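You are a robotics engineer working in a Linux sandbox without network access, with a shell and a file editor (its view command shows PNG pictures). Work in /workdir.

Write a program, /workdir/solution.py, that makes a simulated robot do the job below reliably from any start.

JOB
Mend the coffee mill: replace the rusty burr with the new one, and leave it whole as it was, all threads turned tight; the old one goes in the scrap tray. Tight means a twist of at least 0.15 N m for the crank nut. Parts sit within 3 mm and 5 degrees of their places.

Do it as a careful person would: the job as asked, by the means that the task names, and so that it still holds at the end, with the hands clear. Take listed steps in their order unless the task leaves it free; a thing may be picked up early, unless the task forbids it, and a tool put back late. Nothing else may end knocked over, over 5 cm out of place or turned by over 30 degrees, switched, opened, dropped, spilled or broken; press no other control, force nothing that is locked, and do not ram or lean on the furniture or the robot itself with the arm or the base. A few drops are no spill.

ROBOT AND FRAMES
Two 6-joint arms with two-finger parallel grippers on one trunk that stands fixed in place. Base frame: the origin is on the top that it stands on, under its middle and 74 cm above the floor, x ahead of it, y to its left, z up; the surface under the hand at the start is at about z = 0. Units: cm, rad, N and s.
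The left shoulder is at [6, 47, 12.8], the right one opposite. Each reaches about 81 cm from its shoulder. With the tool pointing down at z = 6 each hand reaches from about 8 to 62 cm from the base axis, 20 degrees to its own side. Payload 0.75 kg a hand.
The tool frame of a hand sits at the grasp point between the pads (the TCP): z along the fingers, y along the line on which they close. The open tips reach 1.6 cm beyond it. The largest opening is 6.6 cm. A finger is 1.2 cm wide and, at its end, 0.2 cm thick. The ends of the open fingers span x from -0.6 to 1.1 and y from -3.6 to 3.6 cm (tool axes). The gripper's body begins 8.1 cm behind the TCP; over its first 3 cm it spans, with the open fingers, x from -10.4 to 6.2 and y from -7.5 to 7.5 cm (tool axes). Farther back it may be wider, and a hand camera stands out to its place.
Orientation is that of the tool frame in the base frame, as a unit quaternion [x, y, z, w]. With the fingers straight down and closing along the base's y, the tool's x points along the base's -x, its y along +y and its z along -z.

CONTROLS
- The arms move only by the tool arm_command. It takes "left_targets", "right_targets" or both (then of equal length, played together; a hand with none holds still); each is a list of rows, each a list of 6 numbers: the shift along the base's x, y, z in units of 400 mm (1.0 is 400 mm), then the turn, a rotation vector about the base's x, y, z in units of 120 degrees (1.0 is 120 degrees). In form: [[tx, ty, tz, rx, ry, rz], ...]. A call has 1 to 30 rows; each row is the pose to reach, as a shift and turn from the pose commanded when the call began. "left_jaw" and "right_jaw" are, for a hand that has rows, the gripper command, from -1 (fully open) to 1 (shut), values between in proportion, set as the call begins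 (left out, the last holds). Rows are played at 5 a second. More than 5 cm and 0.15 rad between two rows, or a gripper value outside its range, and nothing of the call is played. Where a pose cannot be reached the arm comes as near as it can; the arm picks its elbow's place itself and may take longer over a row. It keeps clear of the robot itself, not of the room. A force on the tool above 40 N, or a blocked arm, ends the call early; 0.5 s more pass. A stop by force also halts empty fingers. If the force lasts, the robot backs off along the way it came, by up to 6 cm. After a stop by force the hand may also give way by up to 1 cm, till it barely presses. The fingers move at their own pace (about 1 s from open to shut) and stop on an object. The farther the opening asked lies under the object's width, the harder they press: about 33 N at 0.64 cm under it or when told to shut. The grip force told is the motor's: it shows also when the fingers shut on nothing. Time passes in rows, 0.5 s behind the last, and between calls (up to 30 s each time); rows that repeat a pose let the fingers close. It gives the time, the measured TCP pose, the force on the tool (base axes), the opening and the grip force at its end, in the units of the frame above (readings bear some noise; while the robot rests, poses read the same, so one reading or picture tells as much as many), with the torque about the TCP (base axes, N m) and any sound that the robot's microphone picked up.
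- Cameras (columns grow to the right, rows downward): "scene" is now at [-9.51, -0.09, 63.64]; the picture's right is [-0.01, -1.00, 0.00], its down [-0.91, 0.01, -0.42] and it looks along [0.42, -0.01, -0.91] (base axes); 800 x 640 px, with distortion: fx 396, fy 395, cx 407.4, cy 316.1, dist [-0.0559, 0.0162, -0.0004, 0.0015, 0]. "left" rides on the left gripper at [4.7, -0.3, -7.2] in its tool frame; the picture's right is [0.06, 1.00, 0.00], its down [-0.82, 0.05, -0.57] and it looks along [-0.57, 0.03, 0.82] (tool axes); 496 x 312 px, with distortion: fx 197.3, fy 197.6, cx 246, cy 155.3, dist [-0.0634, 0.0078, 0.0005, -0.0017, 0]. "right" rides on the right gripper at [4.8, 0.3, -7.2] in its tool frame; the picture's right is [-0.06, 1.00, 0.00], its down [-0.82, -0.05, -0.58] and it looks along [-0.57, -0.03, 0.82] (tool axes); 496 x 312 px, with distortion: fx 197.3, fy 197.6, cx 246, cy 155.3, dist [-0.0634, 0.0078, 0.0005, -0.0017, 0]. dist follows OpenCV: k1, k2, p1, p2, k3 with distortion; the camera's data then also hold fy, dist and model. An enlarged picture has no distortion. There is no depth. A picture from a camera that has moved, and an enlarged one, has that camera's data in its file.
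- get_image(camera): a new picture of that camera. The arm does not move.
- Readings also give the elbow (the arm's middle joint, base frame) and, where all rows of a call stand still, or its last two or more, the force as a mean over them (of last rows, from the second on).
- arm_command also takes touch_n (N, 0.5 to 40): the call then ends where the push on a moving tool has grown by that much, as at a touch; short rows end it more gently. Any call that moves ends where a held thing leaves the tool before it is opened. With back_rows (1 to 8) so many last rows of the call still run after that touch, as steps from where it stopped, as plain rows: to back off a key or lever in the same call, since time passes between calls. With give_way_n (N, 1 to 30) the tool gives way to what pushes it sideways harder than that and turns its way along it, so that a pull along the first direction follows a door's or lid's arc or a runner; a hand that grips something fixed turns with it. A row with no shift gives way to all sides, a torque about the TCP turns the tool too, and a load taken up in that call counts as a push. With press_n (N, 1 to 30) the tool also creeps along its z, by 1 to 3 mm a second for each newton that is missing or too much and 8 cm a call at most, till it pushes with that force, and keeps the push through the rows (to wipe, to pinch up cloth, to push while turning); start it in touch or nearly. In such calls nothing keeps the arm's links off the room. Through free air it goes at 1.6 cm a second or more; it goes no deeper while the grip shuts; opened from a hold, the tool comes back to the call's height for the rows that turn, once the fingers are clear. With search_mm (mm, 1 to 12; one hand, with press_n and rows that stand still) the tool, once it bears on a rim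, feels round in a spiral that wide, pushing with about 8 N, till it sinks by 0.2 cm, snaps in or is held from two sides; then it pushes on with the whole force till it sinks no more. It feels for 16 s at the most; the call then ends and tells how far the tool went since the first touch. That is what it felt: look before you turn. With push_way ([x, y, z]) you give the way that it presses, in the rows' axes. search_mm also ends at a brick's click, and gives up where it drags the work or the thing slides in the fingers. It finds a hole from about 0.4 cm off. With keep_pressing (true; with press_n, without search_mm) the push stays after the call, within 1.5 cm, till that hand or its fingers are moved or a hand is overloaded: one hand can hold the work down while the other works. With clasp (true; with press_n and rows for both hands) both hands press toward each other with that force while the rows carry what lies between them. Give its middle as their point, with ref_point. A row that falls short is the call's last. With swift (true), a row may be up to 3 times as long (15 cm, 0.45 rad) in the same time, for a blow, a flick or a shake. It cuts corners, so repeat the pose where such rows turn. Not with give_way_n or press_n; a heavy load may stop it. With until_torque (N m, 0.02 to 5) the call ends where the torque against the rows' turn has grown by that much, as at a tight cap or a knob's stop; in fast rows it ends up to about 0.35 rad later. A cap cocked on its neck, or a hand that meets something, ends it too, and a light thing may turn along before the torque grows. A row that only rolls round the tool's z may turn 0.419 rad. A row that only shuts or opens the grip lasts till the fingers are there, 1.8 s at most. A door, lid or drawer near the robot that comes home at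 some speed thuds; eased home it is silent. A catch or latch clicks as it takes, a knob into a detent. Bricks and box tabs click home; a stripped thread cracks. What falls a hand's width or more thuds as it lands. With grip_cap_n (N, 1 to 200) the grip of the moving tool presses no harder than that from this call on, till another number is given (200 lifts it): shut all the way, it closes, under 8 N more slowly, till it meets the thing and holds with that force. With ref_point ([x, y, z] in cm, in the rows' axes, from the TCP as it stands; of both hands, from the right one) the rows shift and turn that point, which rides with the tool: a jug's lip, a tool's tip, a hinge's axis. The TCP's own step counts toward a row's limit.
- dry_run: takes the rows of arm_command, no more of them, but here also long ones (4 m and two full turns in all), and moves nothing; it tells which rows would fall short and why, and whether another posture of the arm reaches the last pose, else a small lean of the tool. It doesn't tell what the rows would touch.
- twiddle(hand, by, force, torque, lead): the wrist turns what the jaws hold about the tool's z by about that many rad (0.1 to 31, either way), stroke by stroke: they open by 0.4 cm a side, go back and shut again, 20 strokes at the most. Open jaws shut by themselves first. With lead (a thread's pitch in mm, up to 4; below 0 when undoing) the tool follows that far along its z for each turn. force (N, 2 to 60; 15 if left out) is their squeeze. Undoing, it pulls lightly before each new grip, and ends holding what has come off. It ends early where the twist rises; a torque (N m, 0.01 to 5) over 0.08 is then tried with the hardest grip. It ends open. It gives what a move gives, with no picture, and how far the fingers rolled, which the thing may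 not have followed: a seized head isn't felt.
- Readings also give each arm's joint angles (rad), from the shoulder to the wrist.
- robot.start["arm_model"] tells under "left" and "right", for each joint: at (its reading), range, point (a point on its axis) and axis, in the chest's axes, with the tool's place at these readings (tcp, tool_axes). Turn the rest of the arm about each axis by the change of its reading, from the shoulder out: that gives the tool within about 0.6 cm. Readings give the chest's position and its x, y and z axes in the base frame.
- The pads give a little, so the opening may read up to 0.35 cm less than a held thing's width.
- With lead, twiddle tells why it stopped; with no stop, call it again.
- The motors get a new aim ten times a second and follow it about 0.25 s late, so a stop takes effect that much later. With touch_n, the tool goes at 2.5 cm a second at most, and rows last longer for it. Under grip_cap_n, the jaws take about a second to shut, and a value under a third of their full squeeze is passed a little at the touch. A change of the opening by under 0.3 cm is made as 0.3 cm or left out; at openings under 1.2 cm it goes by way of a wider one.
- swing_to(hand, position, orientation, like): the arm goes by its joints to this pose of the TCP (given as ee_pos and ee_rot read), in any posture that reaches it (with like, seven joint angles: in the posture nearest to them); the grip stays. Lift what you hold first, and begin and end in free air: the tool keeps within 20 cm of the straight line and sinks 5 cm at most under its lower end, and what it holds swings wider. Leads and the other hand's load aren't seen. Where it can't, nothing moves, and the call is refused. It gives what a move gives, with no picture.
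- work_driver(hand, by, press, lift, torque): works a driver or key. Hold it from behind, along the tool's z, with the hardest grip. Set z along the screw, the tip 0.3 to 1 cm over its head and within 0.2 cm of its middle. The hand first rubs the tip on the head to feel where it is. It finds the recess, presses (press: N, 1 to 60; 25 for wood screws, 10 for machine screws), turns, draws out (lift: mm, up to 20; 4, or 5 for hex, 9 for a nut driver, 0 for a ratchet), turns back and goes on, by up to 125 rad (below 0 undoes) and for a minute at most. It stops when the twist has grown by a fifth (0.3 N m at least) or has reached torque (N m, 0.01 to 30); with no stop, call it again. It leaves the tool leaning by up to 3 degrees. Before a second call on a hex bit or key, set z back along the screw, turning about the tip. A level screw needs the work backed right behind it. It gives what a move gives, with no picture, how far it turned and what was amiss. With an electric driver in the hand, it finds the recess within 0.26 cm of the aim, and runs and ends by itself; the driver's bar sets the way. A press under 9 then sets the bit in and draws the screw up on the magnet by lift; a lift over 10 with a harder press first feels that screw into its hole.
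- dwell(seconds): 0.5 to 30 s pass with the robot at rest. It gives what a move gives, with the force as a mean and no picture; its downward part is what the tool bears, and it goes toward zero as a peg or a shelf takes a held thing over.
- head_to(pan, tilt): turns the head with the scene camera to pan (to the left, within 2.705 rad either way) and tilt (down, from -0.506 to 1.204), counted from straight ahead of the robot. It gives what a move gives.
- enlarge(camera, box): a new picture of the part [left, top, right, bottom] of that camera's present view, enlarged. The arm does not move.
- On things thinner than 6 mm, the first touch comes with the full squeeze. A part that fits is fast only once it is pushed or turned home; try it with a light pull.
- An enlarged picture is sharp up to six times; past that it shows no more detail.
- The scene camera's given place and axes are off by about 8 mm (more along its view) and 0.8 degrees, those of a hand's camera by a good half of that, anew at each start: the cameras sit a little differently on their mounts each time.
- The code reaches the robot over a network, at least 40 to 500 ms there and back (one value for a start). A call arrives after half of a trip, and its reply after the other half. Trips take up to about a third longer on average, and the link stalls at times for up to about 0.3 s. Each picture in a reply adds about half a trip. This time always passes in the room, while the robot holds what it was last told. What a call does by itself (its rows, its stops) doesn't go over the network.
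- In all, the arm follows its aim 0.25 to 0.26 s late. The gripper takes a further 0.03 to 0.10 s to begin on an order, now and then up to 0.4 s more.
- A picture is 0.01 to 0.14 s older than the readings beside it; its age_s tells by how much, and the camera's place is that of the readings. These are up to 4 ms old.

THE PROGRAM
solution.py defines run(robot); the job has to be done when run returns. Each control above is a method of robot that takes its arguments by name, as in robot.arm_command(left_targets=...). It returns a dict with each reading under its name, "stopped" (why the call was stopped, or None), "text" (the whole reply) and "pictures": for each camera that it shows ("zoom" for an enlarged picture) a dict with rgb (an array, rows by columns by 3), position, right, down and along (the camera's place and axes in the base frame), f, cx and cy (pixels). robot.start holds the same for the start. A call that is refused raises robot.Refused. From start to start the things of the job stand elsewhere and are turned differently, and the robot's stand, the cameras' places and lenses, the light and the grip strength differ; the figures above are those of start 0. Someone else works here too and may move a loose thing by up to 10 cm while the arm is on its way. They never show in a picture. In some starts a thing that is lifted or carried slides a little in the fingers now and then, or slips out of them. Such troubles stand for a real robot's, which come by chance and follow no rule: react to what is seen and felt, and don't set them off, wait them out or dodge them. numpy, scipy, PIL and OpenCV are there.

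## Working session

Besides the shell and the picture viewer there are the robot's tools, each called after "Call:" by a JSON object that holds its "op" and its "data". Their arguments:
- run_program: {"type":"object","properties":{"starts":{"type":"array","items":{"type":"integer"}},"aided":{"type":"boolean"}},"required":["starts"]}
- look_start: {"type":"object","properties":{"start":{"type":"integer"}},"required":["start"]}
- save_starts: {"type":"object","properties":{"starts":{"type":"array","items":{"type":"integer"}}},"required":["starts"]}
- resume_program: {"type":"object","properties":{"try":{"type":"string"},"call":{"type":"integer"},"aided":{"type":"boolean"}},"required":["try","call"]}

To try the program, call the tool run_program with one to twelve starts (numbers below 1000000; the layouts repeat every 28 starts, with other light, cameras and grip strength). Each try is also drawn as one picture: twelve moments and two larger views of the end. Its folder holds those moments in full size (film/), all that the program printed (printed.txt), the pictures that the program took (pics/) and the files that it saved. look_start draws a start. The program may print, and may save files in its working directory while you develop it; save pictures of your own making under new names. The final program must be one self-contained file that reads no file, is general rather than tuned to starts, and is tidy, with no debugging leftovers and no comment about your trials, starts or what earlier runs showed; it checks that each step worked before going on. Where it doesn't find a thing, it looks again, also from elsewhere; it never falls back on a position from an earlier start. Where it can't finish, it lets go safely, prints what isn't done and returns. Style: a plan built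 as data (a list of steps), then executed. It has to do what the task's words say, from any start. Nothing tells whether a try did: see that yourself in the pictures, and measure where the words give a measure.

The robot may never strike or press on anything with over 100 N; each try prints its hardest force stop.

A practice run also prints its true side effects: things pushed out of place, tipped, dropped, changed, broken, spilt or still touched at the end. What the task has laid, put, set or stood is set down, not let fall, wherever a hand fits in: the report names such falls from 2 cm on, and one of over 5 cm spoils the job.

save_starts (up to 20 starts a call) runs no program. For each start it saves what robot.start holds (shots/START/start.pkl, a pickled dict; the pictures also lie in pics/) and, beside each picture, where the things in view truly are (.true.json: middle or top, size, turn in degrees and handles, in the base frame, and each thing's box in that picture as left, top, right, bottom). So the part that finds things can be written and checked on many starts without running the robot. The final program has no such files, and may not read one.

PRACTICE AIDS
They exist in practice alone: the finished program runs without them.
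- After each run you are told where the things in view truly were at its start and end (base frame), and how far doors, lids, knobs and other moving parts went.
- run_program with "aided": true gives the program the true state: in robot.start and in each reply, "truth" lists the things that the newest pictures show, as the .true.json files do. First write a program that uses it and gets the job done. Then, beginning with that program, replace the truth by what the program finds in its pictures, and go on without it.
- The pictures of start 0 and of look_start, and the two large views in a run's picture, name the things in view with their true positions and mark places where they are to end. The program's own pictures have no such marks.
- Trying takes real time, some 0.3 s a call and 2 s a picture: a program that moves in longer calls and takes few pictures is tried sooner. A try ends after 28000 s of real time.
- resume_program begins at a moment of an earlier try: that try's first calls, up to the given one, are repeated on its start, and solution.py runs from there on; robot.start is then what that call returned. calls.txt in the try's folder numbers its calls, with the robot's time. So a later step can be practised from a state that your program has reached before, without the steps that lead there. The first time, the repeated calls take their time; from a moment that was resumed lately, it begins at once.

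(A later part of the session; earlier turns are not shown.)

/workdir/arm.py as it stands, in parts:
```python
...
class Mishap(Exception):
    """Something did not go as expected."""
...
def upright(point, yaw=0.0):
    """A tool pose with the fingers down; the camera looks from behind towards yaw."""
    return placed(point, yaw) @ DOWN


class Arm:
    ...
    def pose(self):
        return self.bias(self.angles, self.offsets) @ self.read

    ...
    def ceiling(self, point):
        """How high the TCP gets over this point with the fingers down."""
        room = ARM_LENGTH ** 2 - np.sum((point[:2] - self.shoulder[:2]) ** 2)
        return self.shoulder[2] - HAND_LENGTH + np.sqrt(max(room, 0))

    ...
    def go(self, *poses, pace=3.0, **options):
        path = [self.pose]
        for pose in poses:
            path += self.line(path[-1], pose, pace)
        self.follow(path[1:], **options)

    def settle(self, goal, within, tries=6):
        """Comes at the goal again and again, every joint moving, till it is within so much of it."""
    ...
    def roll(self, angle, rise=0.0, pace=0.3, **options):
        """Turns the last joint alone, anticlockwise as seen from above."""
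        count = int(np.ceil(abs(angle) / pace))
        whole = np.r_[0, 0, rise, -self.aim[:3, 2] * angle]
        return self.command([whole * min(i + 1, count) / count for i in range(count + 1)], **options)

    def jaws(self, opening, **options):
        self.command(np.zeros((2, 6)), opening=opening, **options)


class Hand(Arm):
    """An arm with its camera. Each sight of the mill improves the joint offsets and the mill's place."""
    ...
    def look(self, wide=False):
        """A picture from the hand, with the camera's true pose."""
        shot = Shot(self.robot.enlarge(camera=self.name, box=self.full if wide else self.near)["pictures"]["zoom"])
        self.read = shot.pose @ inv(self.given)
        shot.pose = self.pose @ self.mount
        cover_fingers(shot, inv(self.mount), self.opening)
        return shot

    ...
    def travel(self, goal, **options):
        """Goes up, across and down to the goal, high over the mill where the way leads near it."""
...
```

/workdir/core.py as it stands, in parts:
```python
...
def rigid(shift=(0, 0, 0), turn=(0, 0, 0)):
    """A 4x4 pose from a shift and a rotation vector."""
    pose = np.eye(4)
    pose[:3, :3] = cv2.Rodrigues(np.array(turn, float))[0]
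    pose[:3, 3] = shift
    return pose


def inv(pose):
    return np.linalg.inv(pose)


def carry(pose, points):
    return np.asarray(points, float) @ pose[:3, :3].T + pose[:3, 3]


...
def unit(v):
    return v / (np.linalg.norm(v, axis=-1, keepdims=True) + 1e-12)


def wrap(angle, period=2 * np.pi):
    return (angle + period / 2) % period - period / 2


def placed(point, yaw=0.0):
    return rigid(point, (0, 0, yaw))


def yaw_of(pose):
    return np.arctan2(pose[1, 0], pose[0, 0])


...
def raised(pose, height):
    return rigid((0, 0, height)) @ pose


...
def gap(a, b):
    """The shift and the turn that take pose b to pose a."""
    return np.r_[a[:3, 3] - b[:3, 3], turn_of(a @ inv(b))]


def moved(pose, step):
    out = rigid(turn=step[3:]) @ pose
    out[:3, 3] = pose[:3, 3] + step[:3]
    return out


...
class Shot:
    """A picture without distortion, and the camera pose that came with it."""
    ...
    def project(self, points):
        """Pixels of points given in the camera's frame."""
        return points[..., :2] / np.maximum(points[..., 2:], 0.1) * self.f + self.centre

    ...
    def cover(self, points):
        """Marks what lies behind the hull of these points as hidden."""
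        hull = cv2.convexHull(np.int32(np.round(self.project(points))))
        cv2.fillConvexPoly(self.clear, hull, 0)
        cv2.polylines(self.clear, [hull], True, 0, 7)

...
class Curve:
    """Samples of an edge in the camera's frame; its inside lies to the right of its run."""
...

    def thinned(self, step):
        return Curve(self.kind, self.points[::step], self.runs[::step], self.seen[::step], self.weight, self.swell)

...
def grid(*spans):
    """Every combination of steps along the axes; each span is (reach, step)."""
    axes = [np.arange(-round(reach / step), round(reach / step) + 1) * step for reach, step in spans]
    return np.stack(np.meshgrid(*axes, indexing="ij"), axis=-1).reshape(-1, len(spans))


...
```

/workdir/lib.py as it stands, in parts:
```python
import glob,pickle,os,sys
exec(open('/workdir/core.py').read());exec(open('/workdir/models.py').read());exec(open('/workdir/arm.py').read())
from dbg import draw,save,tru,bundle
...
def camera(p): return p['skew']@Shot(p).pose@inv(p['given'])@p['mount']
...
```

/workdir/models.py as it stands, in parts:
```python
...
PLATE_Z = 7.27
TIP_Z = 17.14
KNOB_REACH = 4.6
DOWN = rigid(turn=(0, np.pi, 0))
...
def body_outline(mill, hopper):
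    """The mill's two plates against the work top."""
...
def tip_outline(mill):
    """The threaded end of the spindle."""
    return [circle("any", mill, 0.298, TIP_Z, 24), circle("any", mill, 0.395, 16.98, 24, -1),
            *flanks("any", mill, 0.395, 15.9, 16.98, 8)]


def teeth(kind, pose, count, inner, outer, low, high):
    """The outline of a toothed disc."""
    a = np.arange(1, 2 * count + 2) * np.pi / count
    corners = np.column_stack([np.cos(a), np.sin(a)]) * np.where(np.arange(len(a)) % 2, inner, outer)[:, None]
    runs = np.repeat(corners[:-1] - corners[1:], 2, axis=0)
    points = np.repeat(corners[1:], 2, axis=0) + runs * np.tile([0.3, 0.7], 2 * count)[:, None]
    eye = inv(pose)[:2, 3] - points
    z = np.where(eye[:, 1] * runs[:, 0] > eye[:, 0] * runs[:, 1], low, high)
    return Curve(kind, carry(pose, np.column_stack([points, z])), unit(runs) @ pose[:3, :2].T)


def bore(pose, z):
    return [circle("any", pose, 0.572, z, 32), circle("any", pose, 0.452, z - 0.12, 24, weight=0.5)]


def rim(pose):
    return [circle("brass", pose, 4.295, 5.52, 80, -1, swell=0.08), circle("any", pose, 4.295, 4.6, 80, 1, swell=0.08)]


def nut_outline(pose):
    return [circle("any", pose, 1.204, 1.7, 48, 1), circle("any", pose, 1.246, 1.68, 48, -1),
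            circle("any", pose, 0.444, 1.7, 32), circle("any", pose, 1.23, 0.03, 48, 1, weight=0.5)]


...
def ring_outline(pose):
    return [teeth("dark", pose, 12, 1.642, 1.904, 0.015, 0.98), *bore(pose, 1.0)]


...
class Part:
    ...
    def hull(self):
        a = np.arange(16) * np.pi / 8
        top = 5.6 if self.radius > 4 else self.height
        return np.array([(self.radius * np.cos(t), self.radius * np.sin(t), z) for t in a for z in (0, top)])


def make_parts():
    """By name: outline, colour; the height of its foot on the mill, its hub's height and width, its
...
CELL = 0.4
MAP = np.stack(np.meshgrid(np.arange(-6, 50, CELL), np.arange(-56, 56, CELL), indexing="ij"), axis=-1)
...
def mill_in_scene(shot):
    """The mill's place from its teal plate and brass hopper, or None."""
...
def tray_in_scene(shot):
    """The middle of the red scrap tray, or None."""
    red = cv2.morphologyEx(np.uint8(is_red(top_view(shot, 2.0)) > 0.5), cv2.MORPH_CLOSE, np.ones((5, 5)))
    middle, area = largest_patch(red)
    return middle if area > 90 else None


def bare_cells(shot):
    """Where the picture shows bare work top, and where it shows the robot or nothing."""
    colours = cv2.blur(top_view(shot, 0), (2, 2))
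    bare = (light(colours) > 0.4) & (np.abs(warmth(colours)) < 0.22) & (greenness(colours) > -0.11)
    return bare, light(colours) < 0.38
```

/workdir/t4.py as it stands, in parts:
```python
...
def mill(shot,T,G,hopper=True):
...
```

View /workdir/v/a.png

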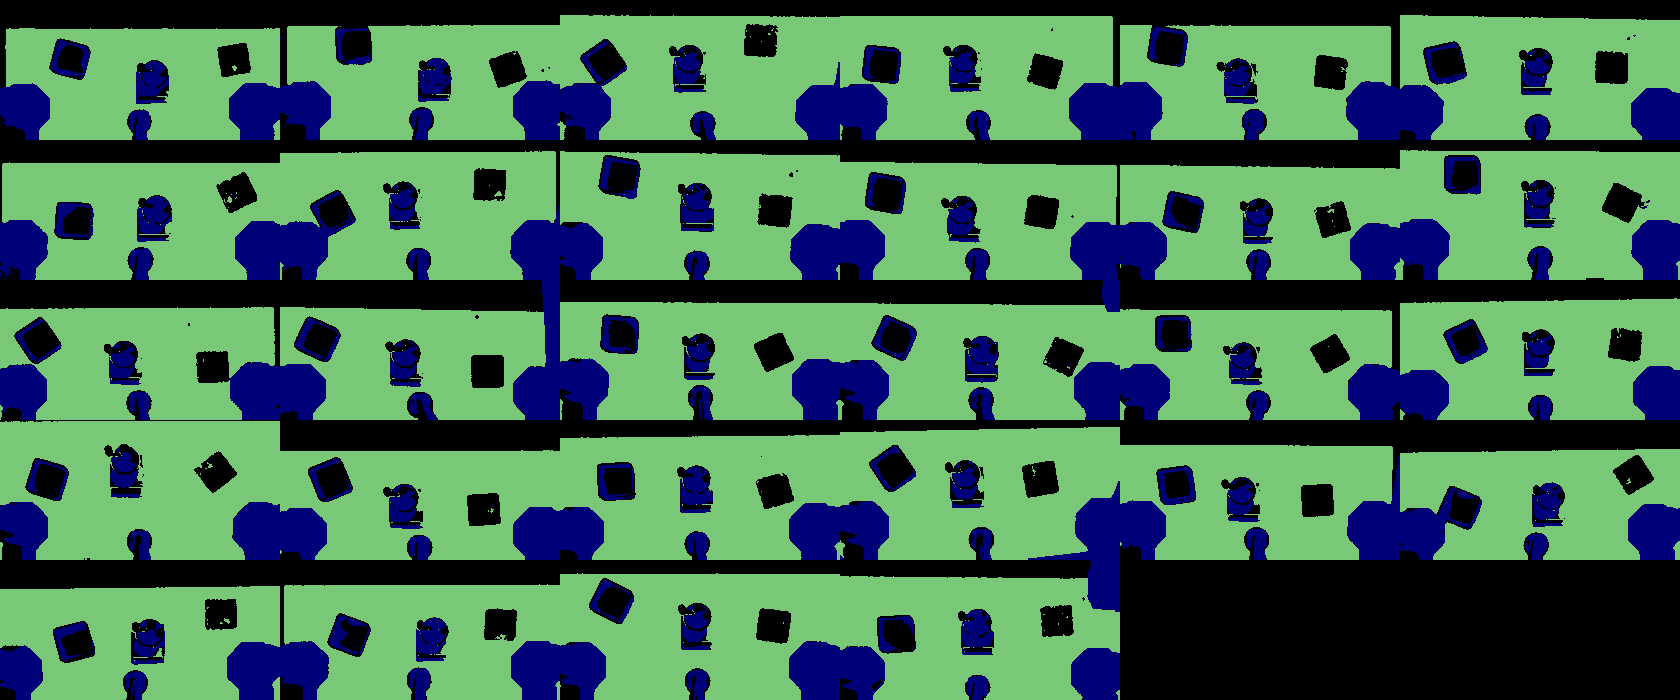

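```bash
cd /workdir && python - <<'E'
s=open('models.py').read()
s=s.replace('''def teeth(kind, pose, count, inner, outer, low, high):
    """The outline of a toothed disc."""''','''def teeth(kind, pose, count, inner, outer, z, near_side=False, **options):
    """An edge of a toothed disc, all round or only where its side faces the camera."""''')
s=s.replace('''    z = np.where(eye[:, 1] * runs[:, 0] > eye[:, 0] * runs[:, 1], low, high)
    return Curve(kind, carry(pose, np.column_stack([points, z])), unit(runs) @ pose[:3, :2].T)
''','''    seen = eye[:, 1] * runs[:, 0] > eye[:, 0] * runs[:, 1] if near_side else True
    return Curve(kind, carry(pose, np.insert(points, 2, z, axis=1)), unit(runs) @ pose[:3, :2].T, seen, **options)
''')
s=s.replace('''[teeth("dark", pose, 12, 1.642, 1.904, 0.015, 0.98), *bore(pose, 1.0)]''','''[teeth("any", pose, 12, 1.642, 1.904, 0.98), teeth("dark", pose, 12, 1.642, 1.904, 0.015, True), *bore(pose, 1.0)]''')
open('models.py','w').write(s)
E
cat > job.py <<'E'


# ---------------------------------------------------------------- the job

PLAN = [
    ("survey", "new burr"),
    ("unscrew", "nut"),
    ("park", "nut"),
    ("park", "crank"),
    ("park", "ring"),
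    ("park", "sleeve"),
    ("park", "hopper"),
    ("scrap", "rusty burr"),
    ("install", "new burr"),
    ("install", "hopper"),
    ("install", "sleeve"),
    ("install", "ring"),
    ("install", "crank"),
    ("install", "nut"),
    ("tighten", "nut"),
]

PITCH = 0.12
THREAD = 0.75
STROKE = np.radians(240)
GRIP = 15


class Job:
    def __init__(self, robot):
        self.robot, self.parts = robot, make_parts()
        self.stack = [self.parts[name] for name in ("rusty burr", "hopper", "sleeve", "ring", "crank", "nut")]
        scene = Shot(robot.start["pictures"]["scene"])
        self.scene_mill = mill_in_scene(scene)
        self.bare = bare_cells(scene)[0]
        self.left, self.right = (Hand(robot, name, self.scene_mill) for name in ("left", "right"))
        self.worker = self.left if self.scene_mill[1, 3] > 2.5 else self.right
        self.rise, self.home_yaw = 0.0, {}

    def other(self, hand):
        return self.left if hand is self.right else self.right

    # ---- looking

    def mill_outline(self, mill):
        curves = body_outline(mill, self.parts["hopper"] in self.stack)
        if self.parts["hopper"] in self.stack:
            curves += [c.weighed(0.4) for c in rim(mill @ rigid((0, 0, PLATE_Z)))]
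        if self.parts["nut"] not in self.stack:
            curves += tip_outline(mill)
        elif self.rise == 0:
            curves += nut_outline(mill @ rigid((0, 0, self.parts["nut"].seat)))[:3]
        return curves

    def sight(self, hand, wide=False):
        """Looks at the mill from where the hand is."""
        shot = hand.look(wide)
        if hand.part:
            self.check_hold(hand, shot)
            shot.cover(carry(inv(hand.mount) @ hand.hold, hand.part.hull()))
        if hand.sight(shot, self.mill_outline) or hand.sight(shot, self.mill_outline, shifted=True):
            return shot
        raise Mishap("the mill is not where it was")

    def view_mill(self, hand, yaw=0.0, height=21.5, back=1.5, **options):
        """Goes over the mill and looks at it, once more if it has been moved."""
        for _ in range(3):
            was = hand.mill
            hand.travel(hand.mill @ upright((0, 0, height), yaw) @ rigid((back, 0, 0)), **options)
            shot = self.sight(hand)
            if np.linalg.norm(gap(hand.mill, was)[:2]) < 1.5:
                break
        return shot

    def see_on_spindle(self, hand, shot, part, lift=0.0, play=0.25):
        """The part's pose on the spindle, or None."""
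        turn = np.pi if part.name not in self.home_yaw else 0.4
        guess = hand.mill @ placed((0, 0, part.seat + lift), self.home_yaw.get(part.name, 0))
        lean = 0.05 if part.name == "crank" else 0.01
        fit = find_part(shot, part, inv(shot.pose) @ guess, (0.1, 0.1, play), [0.05, 0.05, 0.3, lean, lean, 0.1], turn)
        return shot.pose @ fit.pose if fit and fit.share > 0.4 else None

    def see_on_top(self, shot, part, point, reach):
        """The pose of the part, standing within reach of a point, or None."""
        guess = placed(point, 0 if part.place is None else yaw_of(part.place))
        fit = find_part(shot, part, inv(shot.pose) @ guess, (reach, reach, 0), [0.3, 0.3, 0.25, 0.01, 0.01, 0.1], np.pi)
        return shot.pose @ fit.pose if fit and fit.share > 0.55 and fit.support > 30 else None

    def scene_shift(self, hand):
        """What takes a place in the scene camera's pictures to the same place for this hand."""
        return np.r_[hand.mill[:2, 3] - self.scene_mill[:2, 3], 0]

    def scene_tile(self, middle, reach):
        """An enlarged scene picture of the work top round a point."""
        scene = Shot(self.robot.start["pictures"]["scene"])
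        uv = scene.project(carry(inv(scene.pose), grid((reach, reach), (reach, reach), (0, 1)) + middle))
        box = np.clip(np.r_[uv.min(axis=0), uv.max(axis=0)].round(), 0, np.tile(scene.size, 2))
        return Shot(self.robot.enlarge(camera="scene", box=box.tolist())["pictures"]["zoom"])

    def search(self, part):
        """Looks for a part all over the work top."""
        for hand in (self.left, self.right):
            self.rest(hand)
        for middle in ((24, -34, 0), (24, 0, 0), (24, 34, 0)):
            place = self.see_on_top(self.scene_tile(middle, 19), part, middle, 19)
            if place is not None:
                place[2, 3] = 0.2
                return place
        raise Mishap(f"the {part.name} is not to be seen")

    def locate(self, hand, part):
        """Brings the open hand over a loose part and finds its place; None if it is out of reach."""
        for _ in range(4):
            if part.place is None:
                part.place = self.search(part)
            if hand.ceiling(part.place[:3, 3]) < part.grip + 4:
                return None
            self.rest(self.other(hand))
            was = part.place
            hand.travel(raised(self.grasp(hand, part), 5.5), opening=part.width + 1.6)
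            part.place = self.see_on_top(hand.look(), part, was[:3, 3], 3)
            if part.place is None:
                hand.travel(raised(hand.pose, 8))
                part.place = self.see_on_top(hand.look(wide=True), part, was[:3, 3], 13)
            elif np.linalg.norm(gap(part.place, was)[:2]) < 1.5:
                return part.place
        raise Mishap(f"the {part.name} is not to be found")

    def check_hold(self, hand, shot):
        """Finds how the part sits in the fingers."""
        part = hand.part
        if abs(hand.opening - part.width) > 0.45:
            raise Mishap(f"the {part.name} is not in the fingers")
        fit = find_part(shot, part, inv(hand.mount) @ hand.hold, (0.5, 0.5, 0.36), [0.3, 0.3, 0.2, 0.025, 0.025, 0.1], 0.2)
        if fit is None or fit.share < 0.4:
            raise Mishap(f"the {part.name} sits badly in the fingers")
        hand.hold = hand.mount @ fit.pose

    # ---- handling

    def rest(self, hand):
        """Takes an empty hand out of the way."""
        goal = upright((24, 33 * hand.side, 27))
        if np.linalg.norm(gap(hand.pose, goal)[:3]) > 3:
            hand.travel(goal)

    def grasp(self, hand, part, yaw=0.0):
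        """The tool's pose for gripping the part, turned as near to yaw as the part allows."""
        if part.name == "crank":
            yaw = yaw_of(part.place) - hand.side * np.pi / 2
        elif part.period:
            yaw += wrap(yaw_of(part.place) - yaw, part.period)
        return upright(part.place[:3, 3] + (0, 0, part.grip), yaw) @ rigid((-0.15, 0, 0))

    def shut(self, hand, part, force=GRIP):
        hand.jaws(0, grip_cap_n=force)
        dbg("shut", hand)
        if abs(hand.opening - part.width) > 0.3:
            raise Mishap(f"the fingers missed the {part.name}")

    def grip(self, hand, part):
        """Comes down on a part from over it and takes hold."""
        goal = self.grasp(hand, part)
        hand.go(raised(goal, 2.0))
        hand.settle(raised(goal, 2.0), 0.12)
        hand.go(goal, pace=0.7)
        dbg("at", hand, goal)
        if np.linalg.norm(gap(goal, hand.pose)[:3]) > 0.5:
            raise Mishap(f"the fingers do not get round the {part.name}")
        before = hand.pose
        self.shut(hand, part)
        place = part.place.copy() if part.period else placed(part.place[:3, 3], hand.yaw(goal))
        hand.part, hand.hold = part, inv(before) @ place
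        hand.hold[1, 3] = 0

    def take_off(self, hand, part):
        """Lifts the uppermost part off the spindle."""
        self.rest(self.other(hand))
        yaw = -hand.side * np.pi / 2 if part.name == "crank" else 0.0
        shot = self.view_mill(hand, yaw, 22.5, opening=part.width + 1.6)
        lift = self.rise if part.name == "nut" else 0.0
        seen = self.see_on_spindle(hand, shot, part, lift)
        if seen is None:
            raise Mishap(f"the {part.name} is not to be seen on the spindle")
        yaw = self.home_yaw.setdefault(part.name, yaw_of(inv(hand.mill) @ seen))
        part.place = hand.mill @ placed((0, 0, part.seat + lift), yaw)
        self.grip(hand, part)
        hand.go(raised(self.grasp(hand, part), TIP_Z + 1.8 - part.place[2, 3]), pace=0.9)
        self.stack.remove(part)
        self.check_hold(hand, hand.look())

    def take(self, hand, part):
        """Gets a part into this hand, passed on by the other one if it is out of reach."""
        if hand.part is part:
            return
        if part in self.stack and hand is self.worker:
            return self.take_off(hand, part)
        if part in self.stack or self.other(hand).part is part or self.locate(hand, part) is None:
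            self.take(self.other(hand), part)
            self.set_down(self.other(hand), self.free_spot(self.other(hand), shared=True))
            part.place = rigid(hand.mill[:3, 3] - self.other(hand).mill[:3, 3]) @ part.place
            if self.locate(hand, part) is None:
                raise Mishap(f"the {part.name} is out of reach")
        self.grip(hand, part)
        hand.go(raised(hand.pose, 3), pace=1.0)
        self.check_hold(hand, hand.look())

    def free_spot(self, hand, shared=False):
        """Where the held part has room, near the mill; shared: within reach of both hands."""
        part, cells = hand.part, MAP + self.scene_shift(hand)[:2]
        bare, hidden = bare_cells(Shot(self.robot.get_image(camera="scene")["pictures"]["scene"]))
        free = cv2.medianBlur(np.uint8(np.where(hidden, self.bare, bare)), 3) > 0
        for each in self.parts.values():
            if each is not part and each not in self.stack and each.place is not None:
                for point in carry(each.place, [(0, 0, 0), (0, KNOB_REACH * (each.name == "crank"), 0)]):
                    free &= np.linalg.norm(cells - point[:2], axis=-1) > max(each.radius + 0.7, 2.6)
        overhang = -hand.side * KNOB_REACH / 2 * (part.name == "crank")
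        room = (part.radius + abs(overhang) + 1.8, max(part.radius + 1.8, part.width / 2 + 3.8))
        clear = distance_transform_edt(free, sampling=CELL / np.array(room))
        cells = cells - (overhang, 0)
        away = cells - hand.mill[:2, 3]
        cost = np.linalg.norm(away, axis=-1) + 60 * np.maximum(1 - clear, 0) + 5 * np.maximum(1.3 - clear, 0)
        cost += 99 * ((np.abs(away[..., 1]) < 14) & (away[..., 0] < 14))
        cost += 99 * ((np.linalg.norm(cells, axis=-1) < 16) | (cells[..., 0] < 5))
        for arm in (hand, self.other(hand)) if shared else (hand,):
            reach = np.linalg.norm(cells - arm.shoulder[:2], axis=-1)
            cost += 3 * np.maximum(reach - 52, 0) + 99 * ((reach > 55.5) | (reach < 20))
        if not shared:
            cost += 12 * (np.abs(cells[..., 1]) < 10)
        dbg("spot", cost.min(), cells.reshape(-1, 2)[np.argmin(cost)], clear.ravel()[np.argmin(cost)])
        return np.r_[cells.reshape(-1, 2)[np.argmin(cost)], 0]

    def let_go(self, hand):
        hand.jaws(hand.part.width + 1.4)
        hand.part = None

    def set_down(self, hand, point):
        """Stands the held part on a level surface at this point."""
        part = hand.part
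        place = placed(point, yaw_of(DOWN @ hand.hold))
        hand.travel(raised(place @ inv(hand.hold), 2.5))
        self.check_hold(hand, hand.look())
        goal = place @ inv(hand.hold)
        hand.go(raised(goal, 0.8), pace=1.0, rest=False)
        hand.go(raised(goal, -0.3), pace=0.3)
        dbg("down", hand, goal)
        self.let_go(hand)
        hand.go(raised(goal, 5.5), pace=1.5)
        part.place = self.see_on_top(hand.look(), part, point, 1.5)

    def thread_on(self, hand):
        """Lowers the held part over the spindle, down to its seat."""
        part = hand.part
        yaw = self.home_yaw.get(part.name, 0.0) if part.period else yaw_of(DOWN @ hand.hold)

        def over(z):
            return hand.mill @ placed((0, 0, z), yaw) @ inv(hand.hold)

        hand.travel(over(TIP_Z + 2.2) @ rigid((-2.2, 0, 0)))
        self.sight(hand)
        hand.go(over(TIP_Z + 0.7))
        hand.settle(over(TIP_Z + 0.7), 0.05)
        dbg("over", hand, over(TIP_Z + 0.7))
        depth = max(TIP_Z - 0.8, part.seat + 0.6)
        hand.go(over(depth), pace=0.25)
        dbg("in", hand, over(depth))
        self.sight(hand)
        foot = inv(hand.mill) @ hand.pose @ hand.hold
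        dbg("foot", foot[:3, 3], np.degrees(foot[:2, 2]))
        if foot[2, 3] > TIP_Z - 0.3:
            hand.go(over(TIP_Z + 2.2), pace=0.5)
            raise Mishap(f"the {part.name} does not go over the spindle")
        if part.name != "nut":
            hand.go(over(part.seat - 0.25), pace=0.5)
            dbg("seat", hand, over(part.seat))

    # ---- the steps

    def survey(self, burr):
        """Each hand looks at the mill from several sides; then the new burr is found."""
        for hand in (self.left, self.right):
            self.rest(hand)
        helper = self.other(self.worker)
        for yaw, back in ((-helper.side * 1.5, -7), (-helper.side * 0.5, -3)):
            helper.travel(helper.mill @ upright((0, 7 * helper.side, 23), yaw))
            self.sight(helper, wide=True)
        self.rest(helper)
        for yaw, height, back in ((0, 25, 2), (-self.worker.side * 1.5, 23, 1), (0, 22, 2)):
            self.view_mill(self.worker, yaw, height, back)
        self.rest(self.worker)
        self.locate(self.right, burr)

    def stroke_start(self, hand, nut, way):
        """Turns the open fingers to where a stroke that way begins, and finds the nut's height."""
        yaw = -hand.side * np.radians(40) - way * STROKE / 2
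        if np.linalg.norm(hand.pose[:3, 3] - carry(hand.mill, (0, 0, nut.seat + nut.grip))) > 2:
            self.rest(self.other(hand))
            self.view_mill(hand, yaw, 22, opening=4.2)
        else:
            hand.roll(yaw - hand.yaw(hand.pose), pace=0.4)
        seen = self.see_on_spindle(hand, self.sight(hand), nut, self.rise)
        if seen is None:
            raise Mishap("the nut is not to be seen on the spindle")
        height = seen[2, 3] - hand.mill[2, 3] - nut.seat
        goal = upright(carry(hand.mill, (0, 0, nut.seat + self.rise + nut.grip)), yaw)
        dbg("nut", height, self.rise, gap(goal, hand.pose)[:3])
        if np.linalg.norm(gap(goal, hand.pose)[:3]) > 1:
            hand.go(goal, pace=1.0)
        hand.settle(goal, 0.1)
        return height

    def unscrew(self, nut):
        hand = self.worker
        for _ in range(11):
            self.stroke_start(hand, nut, 1)
            self.shut(hand, nut, 20)
            hand.roll(STROKE, rise=PITCH * STROKE / (2 * np.pi))
            dbg("turned", hand)
            hand.jaws(4.2)
            self.rise = min(self.rise + 0.075, THREAD)

    def park(self, part):
        self.take(self.worker, part)
        self.set_down(self.worker, self.free_spot(self.worker))

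    def scrap(self, part):
        hand = self.left
        self.take(hand, part)
        middle = tray_in_scene(Shot(self.robot.get_image(camera="scene")["pictures"]["scene"]))
        if middle is None:
            raise Mishap("the scrap tray is not to be seen")
        self.set_down(hand, np.r_[middle, 0.4] + self.scene_shift(hand))

    def install(self, part):
        hand = self.worker
        self.take(hand, part)
        self.rest(self.other(hand))
        self.thread_on(hand)
        if part.name == "nut":
            self.stack.append(part)
            return
        self.let_go(hand)
        self.stack.append(part)
        hand.go(raised(hand.pose, 21.5 - hand.pose[2, 3]), pace=2.0)
        seen = self.see_on_spindle(hand, self.sight(hand), part)
        dbg("sits", None if seen is None else (inv(hand.mill) @ seen)[:3, 3] - (0, 0, part.seat))

    def tighten(self, nut):
        hand = self.worker
        self.let_go(hand)
        for _ in range(16):
            self.stroke_start(hand, nut, -1)
            self.shut(hand, nut, 20)
            free = hand.roll(-STROKE, rise=-0.25, pace=0.2, until_torque=0.2)
            dbg("turned", hand)
            hand.jaws(4.2)
            self.rise = max(self.rise - 0.075, 0.001)
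            if not free:
                break
        hand.go(raised(hand.pose, 5))
        self.sight(hand)
        self.rest(hand)

    def recover(self):
        """After a mishap: lets go of what is not well held, and gets the hands into free air."""
        for hand in (self.left, self.right):
            if hand.part and abs(hand.opening - hand.part.width) > 0.45:
                hand.part = None
            if not hand.part:
                hand.jaws(4.2)
                hand.go(raised(hand.pose, max(0, min(22, hand.ceiling(hand.pose[:3, 3])) - hand.pose[2, 3])))

    def do(self, step, name):
        for _ in range(3):
            try:
                getattr(self, step)(self.parts[name])
                return True
            except Mishap as mishap:
                print(f"{step} {name}: {mishap}")
                dbg("MISHAP", step, name, mishap)
                self.recover()
        return False


def run(robot):
    job = Job(robot)
    for step, name in PLAN:
        if not job.do(step, name):
            print("not done:", step, name)
            return
E
python - <<'E'
s=open('/workdir/core.py').read()
s=s.replace('''    def thinned(self, step):''','''    def weighed(self, weight):
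        self.weight *= weight
        return self

    def thinned(self, step):''')
open('/workdir/core.py','w').write(s)
E
cat > dev.py <<'E'


# ======== development wrapper
import pickle, time, traceback, io, types
np.set_printoptions(precision=2,suppress=True,linewidth=200)
D=types.SimpleNamespace(n=0,calls=0,truth=None,t=0,job=None,pic=None)
NAMES={'nut':'crank nut','crank':'mill crank','ring':'setting ring','sleeve':'spacer sleeve','hopper':'bean hopper','rusty burr':'rusty burr','new burr':'new burr'}
def log(*a):
    with open('log.txt','a') as f: print(*[round(float(x),2) if isinstance(x,(float,np.floating)) else x for x in a],file=f)
def tru(name):
    for t in D.truth or []:
        if t['name']==NAMES.get(name,name) and 'centre' in t: return f"TRUE {t['centre']} y{t['yaw']:.0f} t{t['tilt']} z{t['foot_top_z'][0]}"
    return ''
def dbg(tag,*a):
    if a and isinstance(a[0],Arm):
        s=a[0];r=s.last;k=s.name
        e=f"err={gap(s.pose,a[1])*[1,1,1,57.3,57.3,57.3]}" if len(a)>1 else f"yaw={np.degrees(s.yaw(s.pose)):.0f}"
        log(f" {tag} {k[0]} c{D.calls} t={D.t:.0f} p={s.pose[:3,3]} {e} F={np.array(r[k+'_wrist_force'])} Tz={r[k+'_torque'][2]} o={s.opening} g={r[k+'_gripper_force']} {r['stopped'] or ''} {r.get('sound') or ''}")
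    else: log(' '+tag,*a)
class Spy:
    def __init__(s,robot): s.r=robot;s.start=robot.start;s.Refused=robot.Refused
    def __getattr__(s,k):
        def call(**kw):
            r=getattr(s.r,k)(**kw);D.calls+=1;D.t=r.get('time_s',D.t)
            for l in r['text'].split('\n'):
                if 'sound' in l.lower() or 'heard' in l.lower() or 'short' in l.lower(): log('   TEXT',D.calls,l[:200])
            if r.get('pictures'):
                D.n+=1;p=dict(list(r['pictures'].values())[0]);D.truth=r.get('truth');p.update(truth=D.truth,tag=D.step+' '+kw['camera'][0],t=D.t,calls=[]);D.pic=p;dump()
            return r
        return call
def dump(): pickle.dump(D.pic,open(f'p{D.n:03d}.pkl','wb'))
_find_part=find_part
def find_part(shot,part,guess,*a):
    f=_find_part(shot,part,guess,*a);held=[h for h in (D.job.left,D.job.right) if h.part is part]
    D.pic['calls'].append(dict(kind='held' if held else 'part',part=part.name,guess=guess,args=a,pose=shot.pose,clear=np.packbits(shot.clear),fit=f and f.pose,mount=held[0].mount if held else None));dump()
    if f is None: log(f'  p{D.n} {part.name} NONE',tru(part.name));return f
    Q=(held[0].mount if held else shot.pose)@f.pose
    log(f"  p{D.n} {'held' if held else 'see'} {part.name} sh={f.share:.2f} su={f.support:.0f} li={f.likeness:.2f} {Q[:3,3]} {np.degrees(np.r_[Q[:2,2],yaw_of(Q)]).round(1)}",tru(part.name))
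    return f
_find_mill=find_mill
def find_mill(shot,outline,guess,doubt):
    f=_find_mill(shot,outline,guess,doubt);D.mf=f
    if D.job: D.pic['calls'].append(dict(kind='mill',guess=guess,doubt=doubt,stack=[p.name for p in D.job.stack],rise=D.job.rise,clear=np.packbits(shot.clear),fit=f.pose,pose=shot.pose));dump()
    return f
_sight=Hand.sight
def sight(s,shot,outline,shifted=False):
    ok=_sight(s,shot,outline,shifted);f=D.mf
    log(f"  p{D.n} mill {s.name[0]} {'' if ok else 'FAIL'}{'SHIFTED' if shifted else ''} sh={f.share:.2f} su={f.support:.0f} d={f.nudge*[1,1,1,57.3,57.3,57.3]} at={s.mill[:3,3]} {np.degrees(yaw_of(s.mill)):.1f}",tru('coffee mill'))
    return ok
Hand.sight=sight
class Pk(pickle.Pickler):
    def persistent_id(s,o):
        if isinstance(o,Spy): return 'robot'
        if isinstance(o,(type,types.FunctionType)) and globals().get(getattr(o,'__name__','')) is o and o.__module__==__name__: return o.__name__
def run(robot):
    spy=Spy(robot);first=0;D.step='init'
    if RESUME:
        u=pickle.Unpickler(open(RESUME,'rb'));u.persistent_load=lambda k:spy if k=='robot' else globals()[k]
        job,first,D.n,D.calls,spy.start=u.load()
    else: job=Job(spy)
    D.job=job
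    try:
        for i,(step,name) in list(enumerate(PLAN))[first:LAST]:
            D.step=f'{step} {name}';log(f'STEP {i} {D.step} call={D.calls} t={D.t:.0f} pics={D.n}')
            Pk(open(f's{i}.pkl','wb')).dump((job,i,D.n,D.calls,spy.start))
            if not job.do(step,name): log('GAVE UP');break
        log(f'END call={D.calls} t={D.t:.0f} pics={D.n}',*[np.degrees(h.offsets) for h in (job.left,job.right)])
        Pk(open(f's{i+1}.pkl','wb')).dump((job,i+1,D.n,D.calls,spy.start))
    except Exception: log(traceback.format_exc())
E
cat > build.sh <<'E'
#!/bin/bash
# build.sh [last] [resume pkl] [extra file]
cd /workdir
R=None; [ -n "$2" ] && R="'/workdir/$2'"
( cat core.py models.py arm.py job.py dev.py; echo "LAST=${1:-None};RESUME=$R"; [ -n "$3" ] && cat $3 ) > solution.py
python -c "import solution"
E
chmod +x build.sh; ./build.sh 1
```

```text
(no output)
```

Call:
{"op": "run_program", "data": {"starts": [0,1,2,3,9,11,13,21], "aided": true}}

```text
start 0: the program ran to its end; ended at 41 s after 19 calls; force stops 0; side effects: none; picture: runs/019_start0/film.png
truly, at the start (base frame, cm): coffee mill middle [14.5, -5.0, 8.6], turned 90.0 degrees; new burr middle [22.8, -38.3, 1.9], turned 80.0 degrees; bean hopper middle [14.5, -5.0, 10.1], turned 90.0 degrees; setting ring middle [14.5, -5.0, 14.0], turned 90.0 degrees; mill crank middle [14.5, -2.8, 16.0], turned 90.0 degrees; crank nut middle [14.5, -5.0, 16.7], turned 90.0 degrees; rusty burr middle [14.5, -5.0, 8.8], turned 90.0 degrees; scrap tray top [25.3, 27.7, 0.4], turned 75.0 degrees; scrap tray middle [25.3, 27.7, 1.3], turned 75.0 degrees; spares tray middle [25.5, -38.5, 0.8], turned 99.0 degrees
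truly, at the end (base frame, cm): coffee mill middle [14.5, -5.0, 8.6], turned 90.0 degrees; new burr middle [22.8, -38.3, 1.9], turned 80.0 degrees; bean hopper middle [14.5, -5.0, 10.1], turned 90.0 degrees; setting ring middle [14.5, -5.0, 14.0], turned 90.0 degrees; mill crank middle [14.5, -2.8, 16.0], turned 90.0 degrees; crank nut middle [14.5, -5.0, 16.7], turned 90.0 degrees; rusty burr middle [14.5, -5.0, 8.8], turned 90.0 degrees; scrap tray top [25.3, 27.7, 0.4], turned 75.0 degrees; spares tray middle [25.5, -38.5, 0.8], turned 99.0 degrees; scrap tray middle [25.3, 27.7, 1.3], turned 75.0 degrees

start 1: the program ran to its end; ended at 51 s after 23 calls; force stops 0; side effects: none; picture: runs/019_start1/film.png
truly, at the start (base frame, cm): coffee mill middle [14.5, -5.0, 8.6], turned 90.0 degrees; new burr middle [20.1, -49.4, 1.5], turned -177.0 degrees; bean hopper middle [14.5, -5.0, 10.1], turned 90.0 degrees; setting ring middle [14.5, -5.0, 14.0], turned 90.0 degrees; mill crank middle [14.5, -2.8, 16.0], turned 90.0 degrees; crank nut middle [14.5, -5.0, 16.7], turned 90.0 degrees; rusty burr middle [14.5, -5.0, 8.8], turned 90.0 degrees; scrap tray top [30.0, 26.9, 0.4], turned 94.0 degrees; scrap tray middle [30.0, 26.9, 1.3], turned 94.0 degrees; spares tray middle [20.7, -34.4, 0.8], turned 109.0 degrees
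truly, at the end (base frame, cm): coffee mill middle [14.5, -5.0, 8.6], turned 90.0 degrees; new burr middle [20.1, -49.4, 1.5], turned -177.0 degrees; bean hopper middle [14.5, -5.0, 10.1], turned 90.0 degrees; setting ring middle [14.5, -5.0, 14.0], turned 90.0 degrees; mill crank middle [14.5, -2.8, 16.0], turned 90.0 degrees; crank nut middle [14.5, -5.0, 16.7], turned 90.0 degrees; rusty burr middle [14.5, -5.0, 8.8], turned 90.0 degrees; scrap tray top [30.0, 26.9, 0.4], turned 94.0 degrees; spares tray middle [20.7, -34.4, 0.8], turned 109.0 degrees; scrap tray middle [30.0, 26.9, 1.3], turned 94.0 degrees

start 2: the program ran to its end; ended at 43 s after 21 calls; force stops 0; side effects: none; picture: runs/019_start2/film.png
truly, at the start (base frame, cm): coffee mill middle [19.5, 5.0, 8.6], turned 90.0 degrees; new burr middle [37.1, -25.0, 1.9], turned 11.0 degrees; bean hopper middle [19.5, 5.0, 10.1], turned 90.0 degrees; setting ring middle [19.5, 5.0, 14.0], turned 90.0 degrees; mill crank middle [19.5, 7.2, 16.0], turned 90.0 degrees; crank nut middle [19.5, 5.0, 16.7], turned 90.0 degrees; rusty burr middle [19.5, 5.0, 8.8], turned 90.0 degrees; scrap tray top [23.8, 38.8, 0.4], turned 126.0 degrees; scrap tray middle [23.8, 38.8, 1.3], turned 126.0 degrees; spares tray middle [33.5, -22.4, 0.8], turned 87.0 degrees
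truly, at the end (base frame, cm): coffee mill middle [19.5, 5.0, 8.6], turned 90.0 degrees; new burr middle [37.1, -25.0, 1.9], turned 11.0 degrees; bean hopper middle [19.5, 5.0, 10.1], turned 90.0 degrees; setting ring middle [19.5, 5.0, 14.0], turned 90.0 degrees; mill crank middle [19.5, 7.2, 16.0], turned 90.0 degrees; crank nut middle [19.5, 5.0, 16.7], turned 90.0 degrees; rusty burr middle [19.5, 5.0, 8.8], turned 90.0 degrees; scrap tray top [23.8, 38.8, 0.4], turned 126.0 degrees; spares tray middle [33.5, -22.4, 0.8], turned 87.0 degrees; scrap tray middle [23.8, 38.8, 1.3], turned 126.0 degrees

start 3: the program ran to its end; ended at 38 s after 19 calls; force stops 0; side effects: none; picture: runs/019_start3/film.png
truly, at the start (base frame, cm): coffee mill middle [19.5, 5.0, 8.6], turned 90.0 degrees; new burr middle [36.1, -28.7, 1.5], turned 145.0 degrees; bean hopper middle [19.5, 5.0, 10.1], turned 90.0 degrees; setting ring middle [19.5, 5.0, 14.0], turned 90.0 degrees; mill crank middle [19.5, 7.2, 16.0], turned 90.0 degrees; crank nut middle [19.5, 5.0, 16.7], turned 90.0 degrees; rusty burr middle [19.5, 5.0, 8.8], turned 90.0 degrees; scrap tray top [23.4, 38.1, 0.4], turned 84.0 degrees; scrap tray middle [23.4, 38.1, 1.3], turned 84.0 degrees; spares tray middle [20.8, -26.8, 0.8], turned 74.0 degrees
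truly, at the end (base frame, cm): coffee mill middle [19.5, 5.0, 8.6], turned 90.0 degrees; new burr middle [36.1, -28.7, 1.5], turned 145.0 degrees; bean hopper middle [19.5, 5.0, 10.1], turned 90.0 degrees; setting ring middle [19.5, 5.0, 14.0], turned 90.0 degrees; mill crank middle [19.5, 7.2, 16.0], turned 90.0 degrees; crank nut middle [19.5, 5.0, 16.7], turned 90.0 degrees; rusty burr middle [19.5, 5.0, 8.8], turned 90.0 degrees; scrap tray top [23.4, 38.1, 0.4], turned 84.0 degrees; spares tray middle [20.8, -26.8, 0.8], turned 74.0 degrees; scrap tray middle [23.4, 38.1, 1.3], turned 84.0 degrees

start 9: the program ran to its end; ended at 42 s after 19 calls; force stops 0; side effects: none; picture: runs/019_start9/film.png
truly, at the start (base frame, cm): coffee mill middle [14.5, 5.0, 8.6], turned 90.0 degrees; new burr middle [17.2, -35.6, 1.5], turned 176.0 degrees; bean hopper middle [14.5, 5.0, 10.1], turned 90.0 degrees; setting ring middle [14.5, 5.0, 14.0], turned 90.0 degrees; mill crank middle [14.5, 7.2, 16.0], turned 90.0 degrees; crank nut middle [14.5, 5.0, 16.7], turned 90.0 degrees; rusty burr middle [14.5, 5.0, 8.8], turned 90.0 degrees; scrap tray top [25.8, 35.6, 0.4], turned 81.0 degrees; scrap tray middle [25.8, 35.6, 1.3], turned 81.0 degrees; spares tray middle [19.9, -24.8, 0.8], turned 81.0 degrees
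truly, at the end (base frame, cm): coffee mill middle [14.5, 5.0, 8.6], turned 90.0 degrees; new burr middle [17.2, -35.6, 1.5], turned 176.0 degrees; bean hopper middle [14.5, 5.0, 10.1], turned 90.0 degrees; setting ring middle [14.5, 5.0, 14.0], turned 90.0 degrees; mill crank middle [14.5, 7.2, 16.0], turned 90.0 degrees; crank nut middle [14.5, 5.0, 16.7], turned 90.0 degrees; rusty burr middle [14.5, 5.0, 8.8], turned 90.0 degrees; scrap tray top [25.8, 35.6, 0.4], turned 81.0 degrees; spares tray middle [19.9, -24.8, 0.8], turned 81.0 degrees; scrap tray middle [25.8, 35.6, 1.3], turned 81.0 degrees

start 11: the program ran to its end; ended at 43 s after 23 calls; force stops 0; side effects: none; picture: runs/019_start11/film.png
truly, at the start (base frame, cm): coffee mill middle [19.5, 0.0, 8.6], turned 90.0 degrees; new burr middle [22.3, -41.5, 1.5], turned -150.0 degrees; bean hopper middle [19.5, 0.0, 10.1], turned 90.0 degrees; setting ring middle [19.5, 0.0, 14.0], turned 90.0 degrees; mill crank middle [19.5, 2.2, 16.0], turned 90.0 degrees; crank nut middle [19.5, 0.0, 16.7], turned 90.0 degrees; rusty burr middle [19.5, 0.0, 8.8], turned 90.0 degrees; scrap tray top [33.2, 30.6, 0.4], turned 91.0 degrees; scrap tray middle [33.2, 30.6, 1.3], turned 91.0 degrees; spares tray middle [22.9, -32.2, 0.8], turned 64.0 degrees
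truly, at the end (base frame, cm): coffee mill middle [19.5, 0.0, 8.6], turned 90.0 degrees; new burr middle [22.3, -41.5, 1.5], turned -150.0 degrees; bean hopper middle [19.5, 0.0, 10.1], turned 90.0 degrees; setting ring middle [19.5, 0.0, 14.0], turned 90.0 degrees; mill crank middle [19.5, 2.2, 16.0], turned 90.0 degrees; crank nut middle [19.5, 0.0, 16.7], turned 90.0 degrees; rusty burr middle [19.5, 0.0, 8.8], turned 90.0 degrees; scrap tray top [33.2, 30.6, 0.4], turned 91.0 degrees; spares tray middle [22.9, -32.2, 0.8], turned 64.0 degrees; scrap tray middle [33.2, 30.6, 1.3], turned 91.0 degrees

start 13: the program ran to its end; ended at 42 s after 21 calls; force stops 0; side effects: none; picture: runs/019_start13/film.png
truly, at the start (base frame, cm): coffee mill middle [14.5, 5.0, 8.6], turned 90.0 degrees; new burr middle [34.0, -21.2, 1.5], turned -8.0 degrees; bean hopper middle [14.5, 5.0, 10.1], turned 90.0 degrees; setting ring middle [14.5, 5.0, 14.0], turned 90.0 degrees; mill crank middle [14.5, 7.2, 16.0], turned 90.0 degrees; crank nut middle [14.5, 5.0, 16.7], turned 90.0 degrees; rusty burr middle [14.5, 5.0, 8.8], turned 90.0 degrees; scrap tray top [25.0, 39.5, 0.4], turned 66.0 degrees; scrap tray middle [25.0, 39.5, 1.3], turned 66.0 degrees; spares tray middle [14.0, -26.3, 0.8], turned 91.0 degrees
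truly, at the end (base frame, cm): coffee mill middle [14.5, 5.0, 8.6], turned 90.0 degrees; new burr middle [34.0, -21.2, 1.5], turned -8.0 degrees; bean hopper middle [14.5, 5.0, 10.1], turned 90.0 degrees; setting ring middle [14.5, 5.0, 14.0], turned 90.0 degrees; mill crank middle [14.5, 7.2, 16.0], turned 90.0 degrees; crank nut middle [14.5, 5.0, 16.7], turned 90.0 degrees; rusty burr middle [14.5, 5.0, 8.8], turned 90.0 degrees; scrap tray top [25.0, 39.5, 0.4], turned 66.0 degrees; spares tray middle [14.0, -26.3, 0.8], turned 91.0 degrees; scrap tray middle [25.0, 39.5, 1.3], turned 66.0 degrees

start 21: the program ran to its end; ended at 53 s after 23 calls; force stops 0; side effects: none; picture: runs/019_start21/film.png
truly, at the start (base frame, cm): coffee mill middle [19.5, 5.0, 8.6], turned 90.0 degrees; new burr middle [26.7, -20.6, 1.9], turned -50.0 degrees; bean hopper middle [19.5, 5.0, 10.1], turned 90.0 degrees; setting ring middle [19.5, 5.0, 14.0], turned 90.0 degrees; mill crank middle [19.5, 7.2, 16.0], turned 90.0 degrees; crank nut middle [19.5, 5.0, 16.7], turned 90.0 degrees; rusty burr middle [19.5, 5.0, 8.8], turned 90.0 degrees; scrap tray top [28.0, 34.1, 0.4], turned 124.0 degrees; scrap tray middle [28.0, 34.1, 1.3], turned 124.0 degrees; spares tray middle [23.7, -22.9, 0.8], turned 99.0 degrees
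truly, at the end (base frame, cm): coffee mill middle [19.5, 5.0, 8.6], turned 90.0 degrees; new burr middle [26.7, -20.6, 1.9], turned -50.0 degrees; bean hopper middle [19.5, 5.0, 10.1], turned 90.0 degrees; setting ring middle [19.5, 5.0, 14.0], turned 90.0 degrees; mill crank middle [19.5, 7.2, 16.0], turned 90.0 degrees; crank nut middle [19.5, 5.0, 16.7], turned 90.0 degrees; rusty burr middle [19.5, 5.0, 8.8], turned 90.0 degrees; scrap tray top [28.0, 34.1, 0.4], turned 124.0 degrees; spares tray middle [23.7, -22.9, 0.8], turned 99.0 degrees; scrap tray middle [28.0, 34.1, 1.3], turned 124.0 degrees
```

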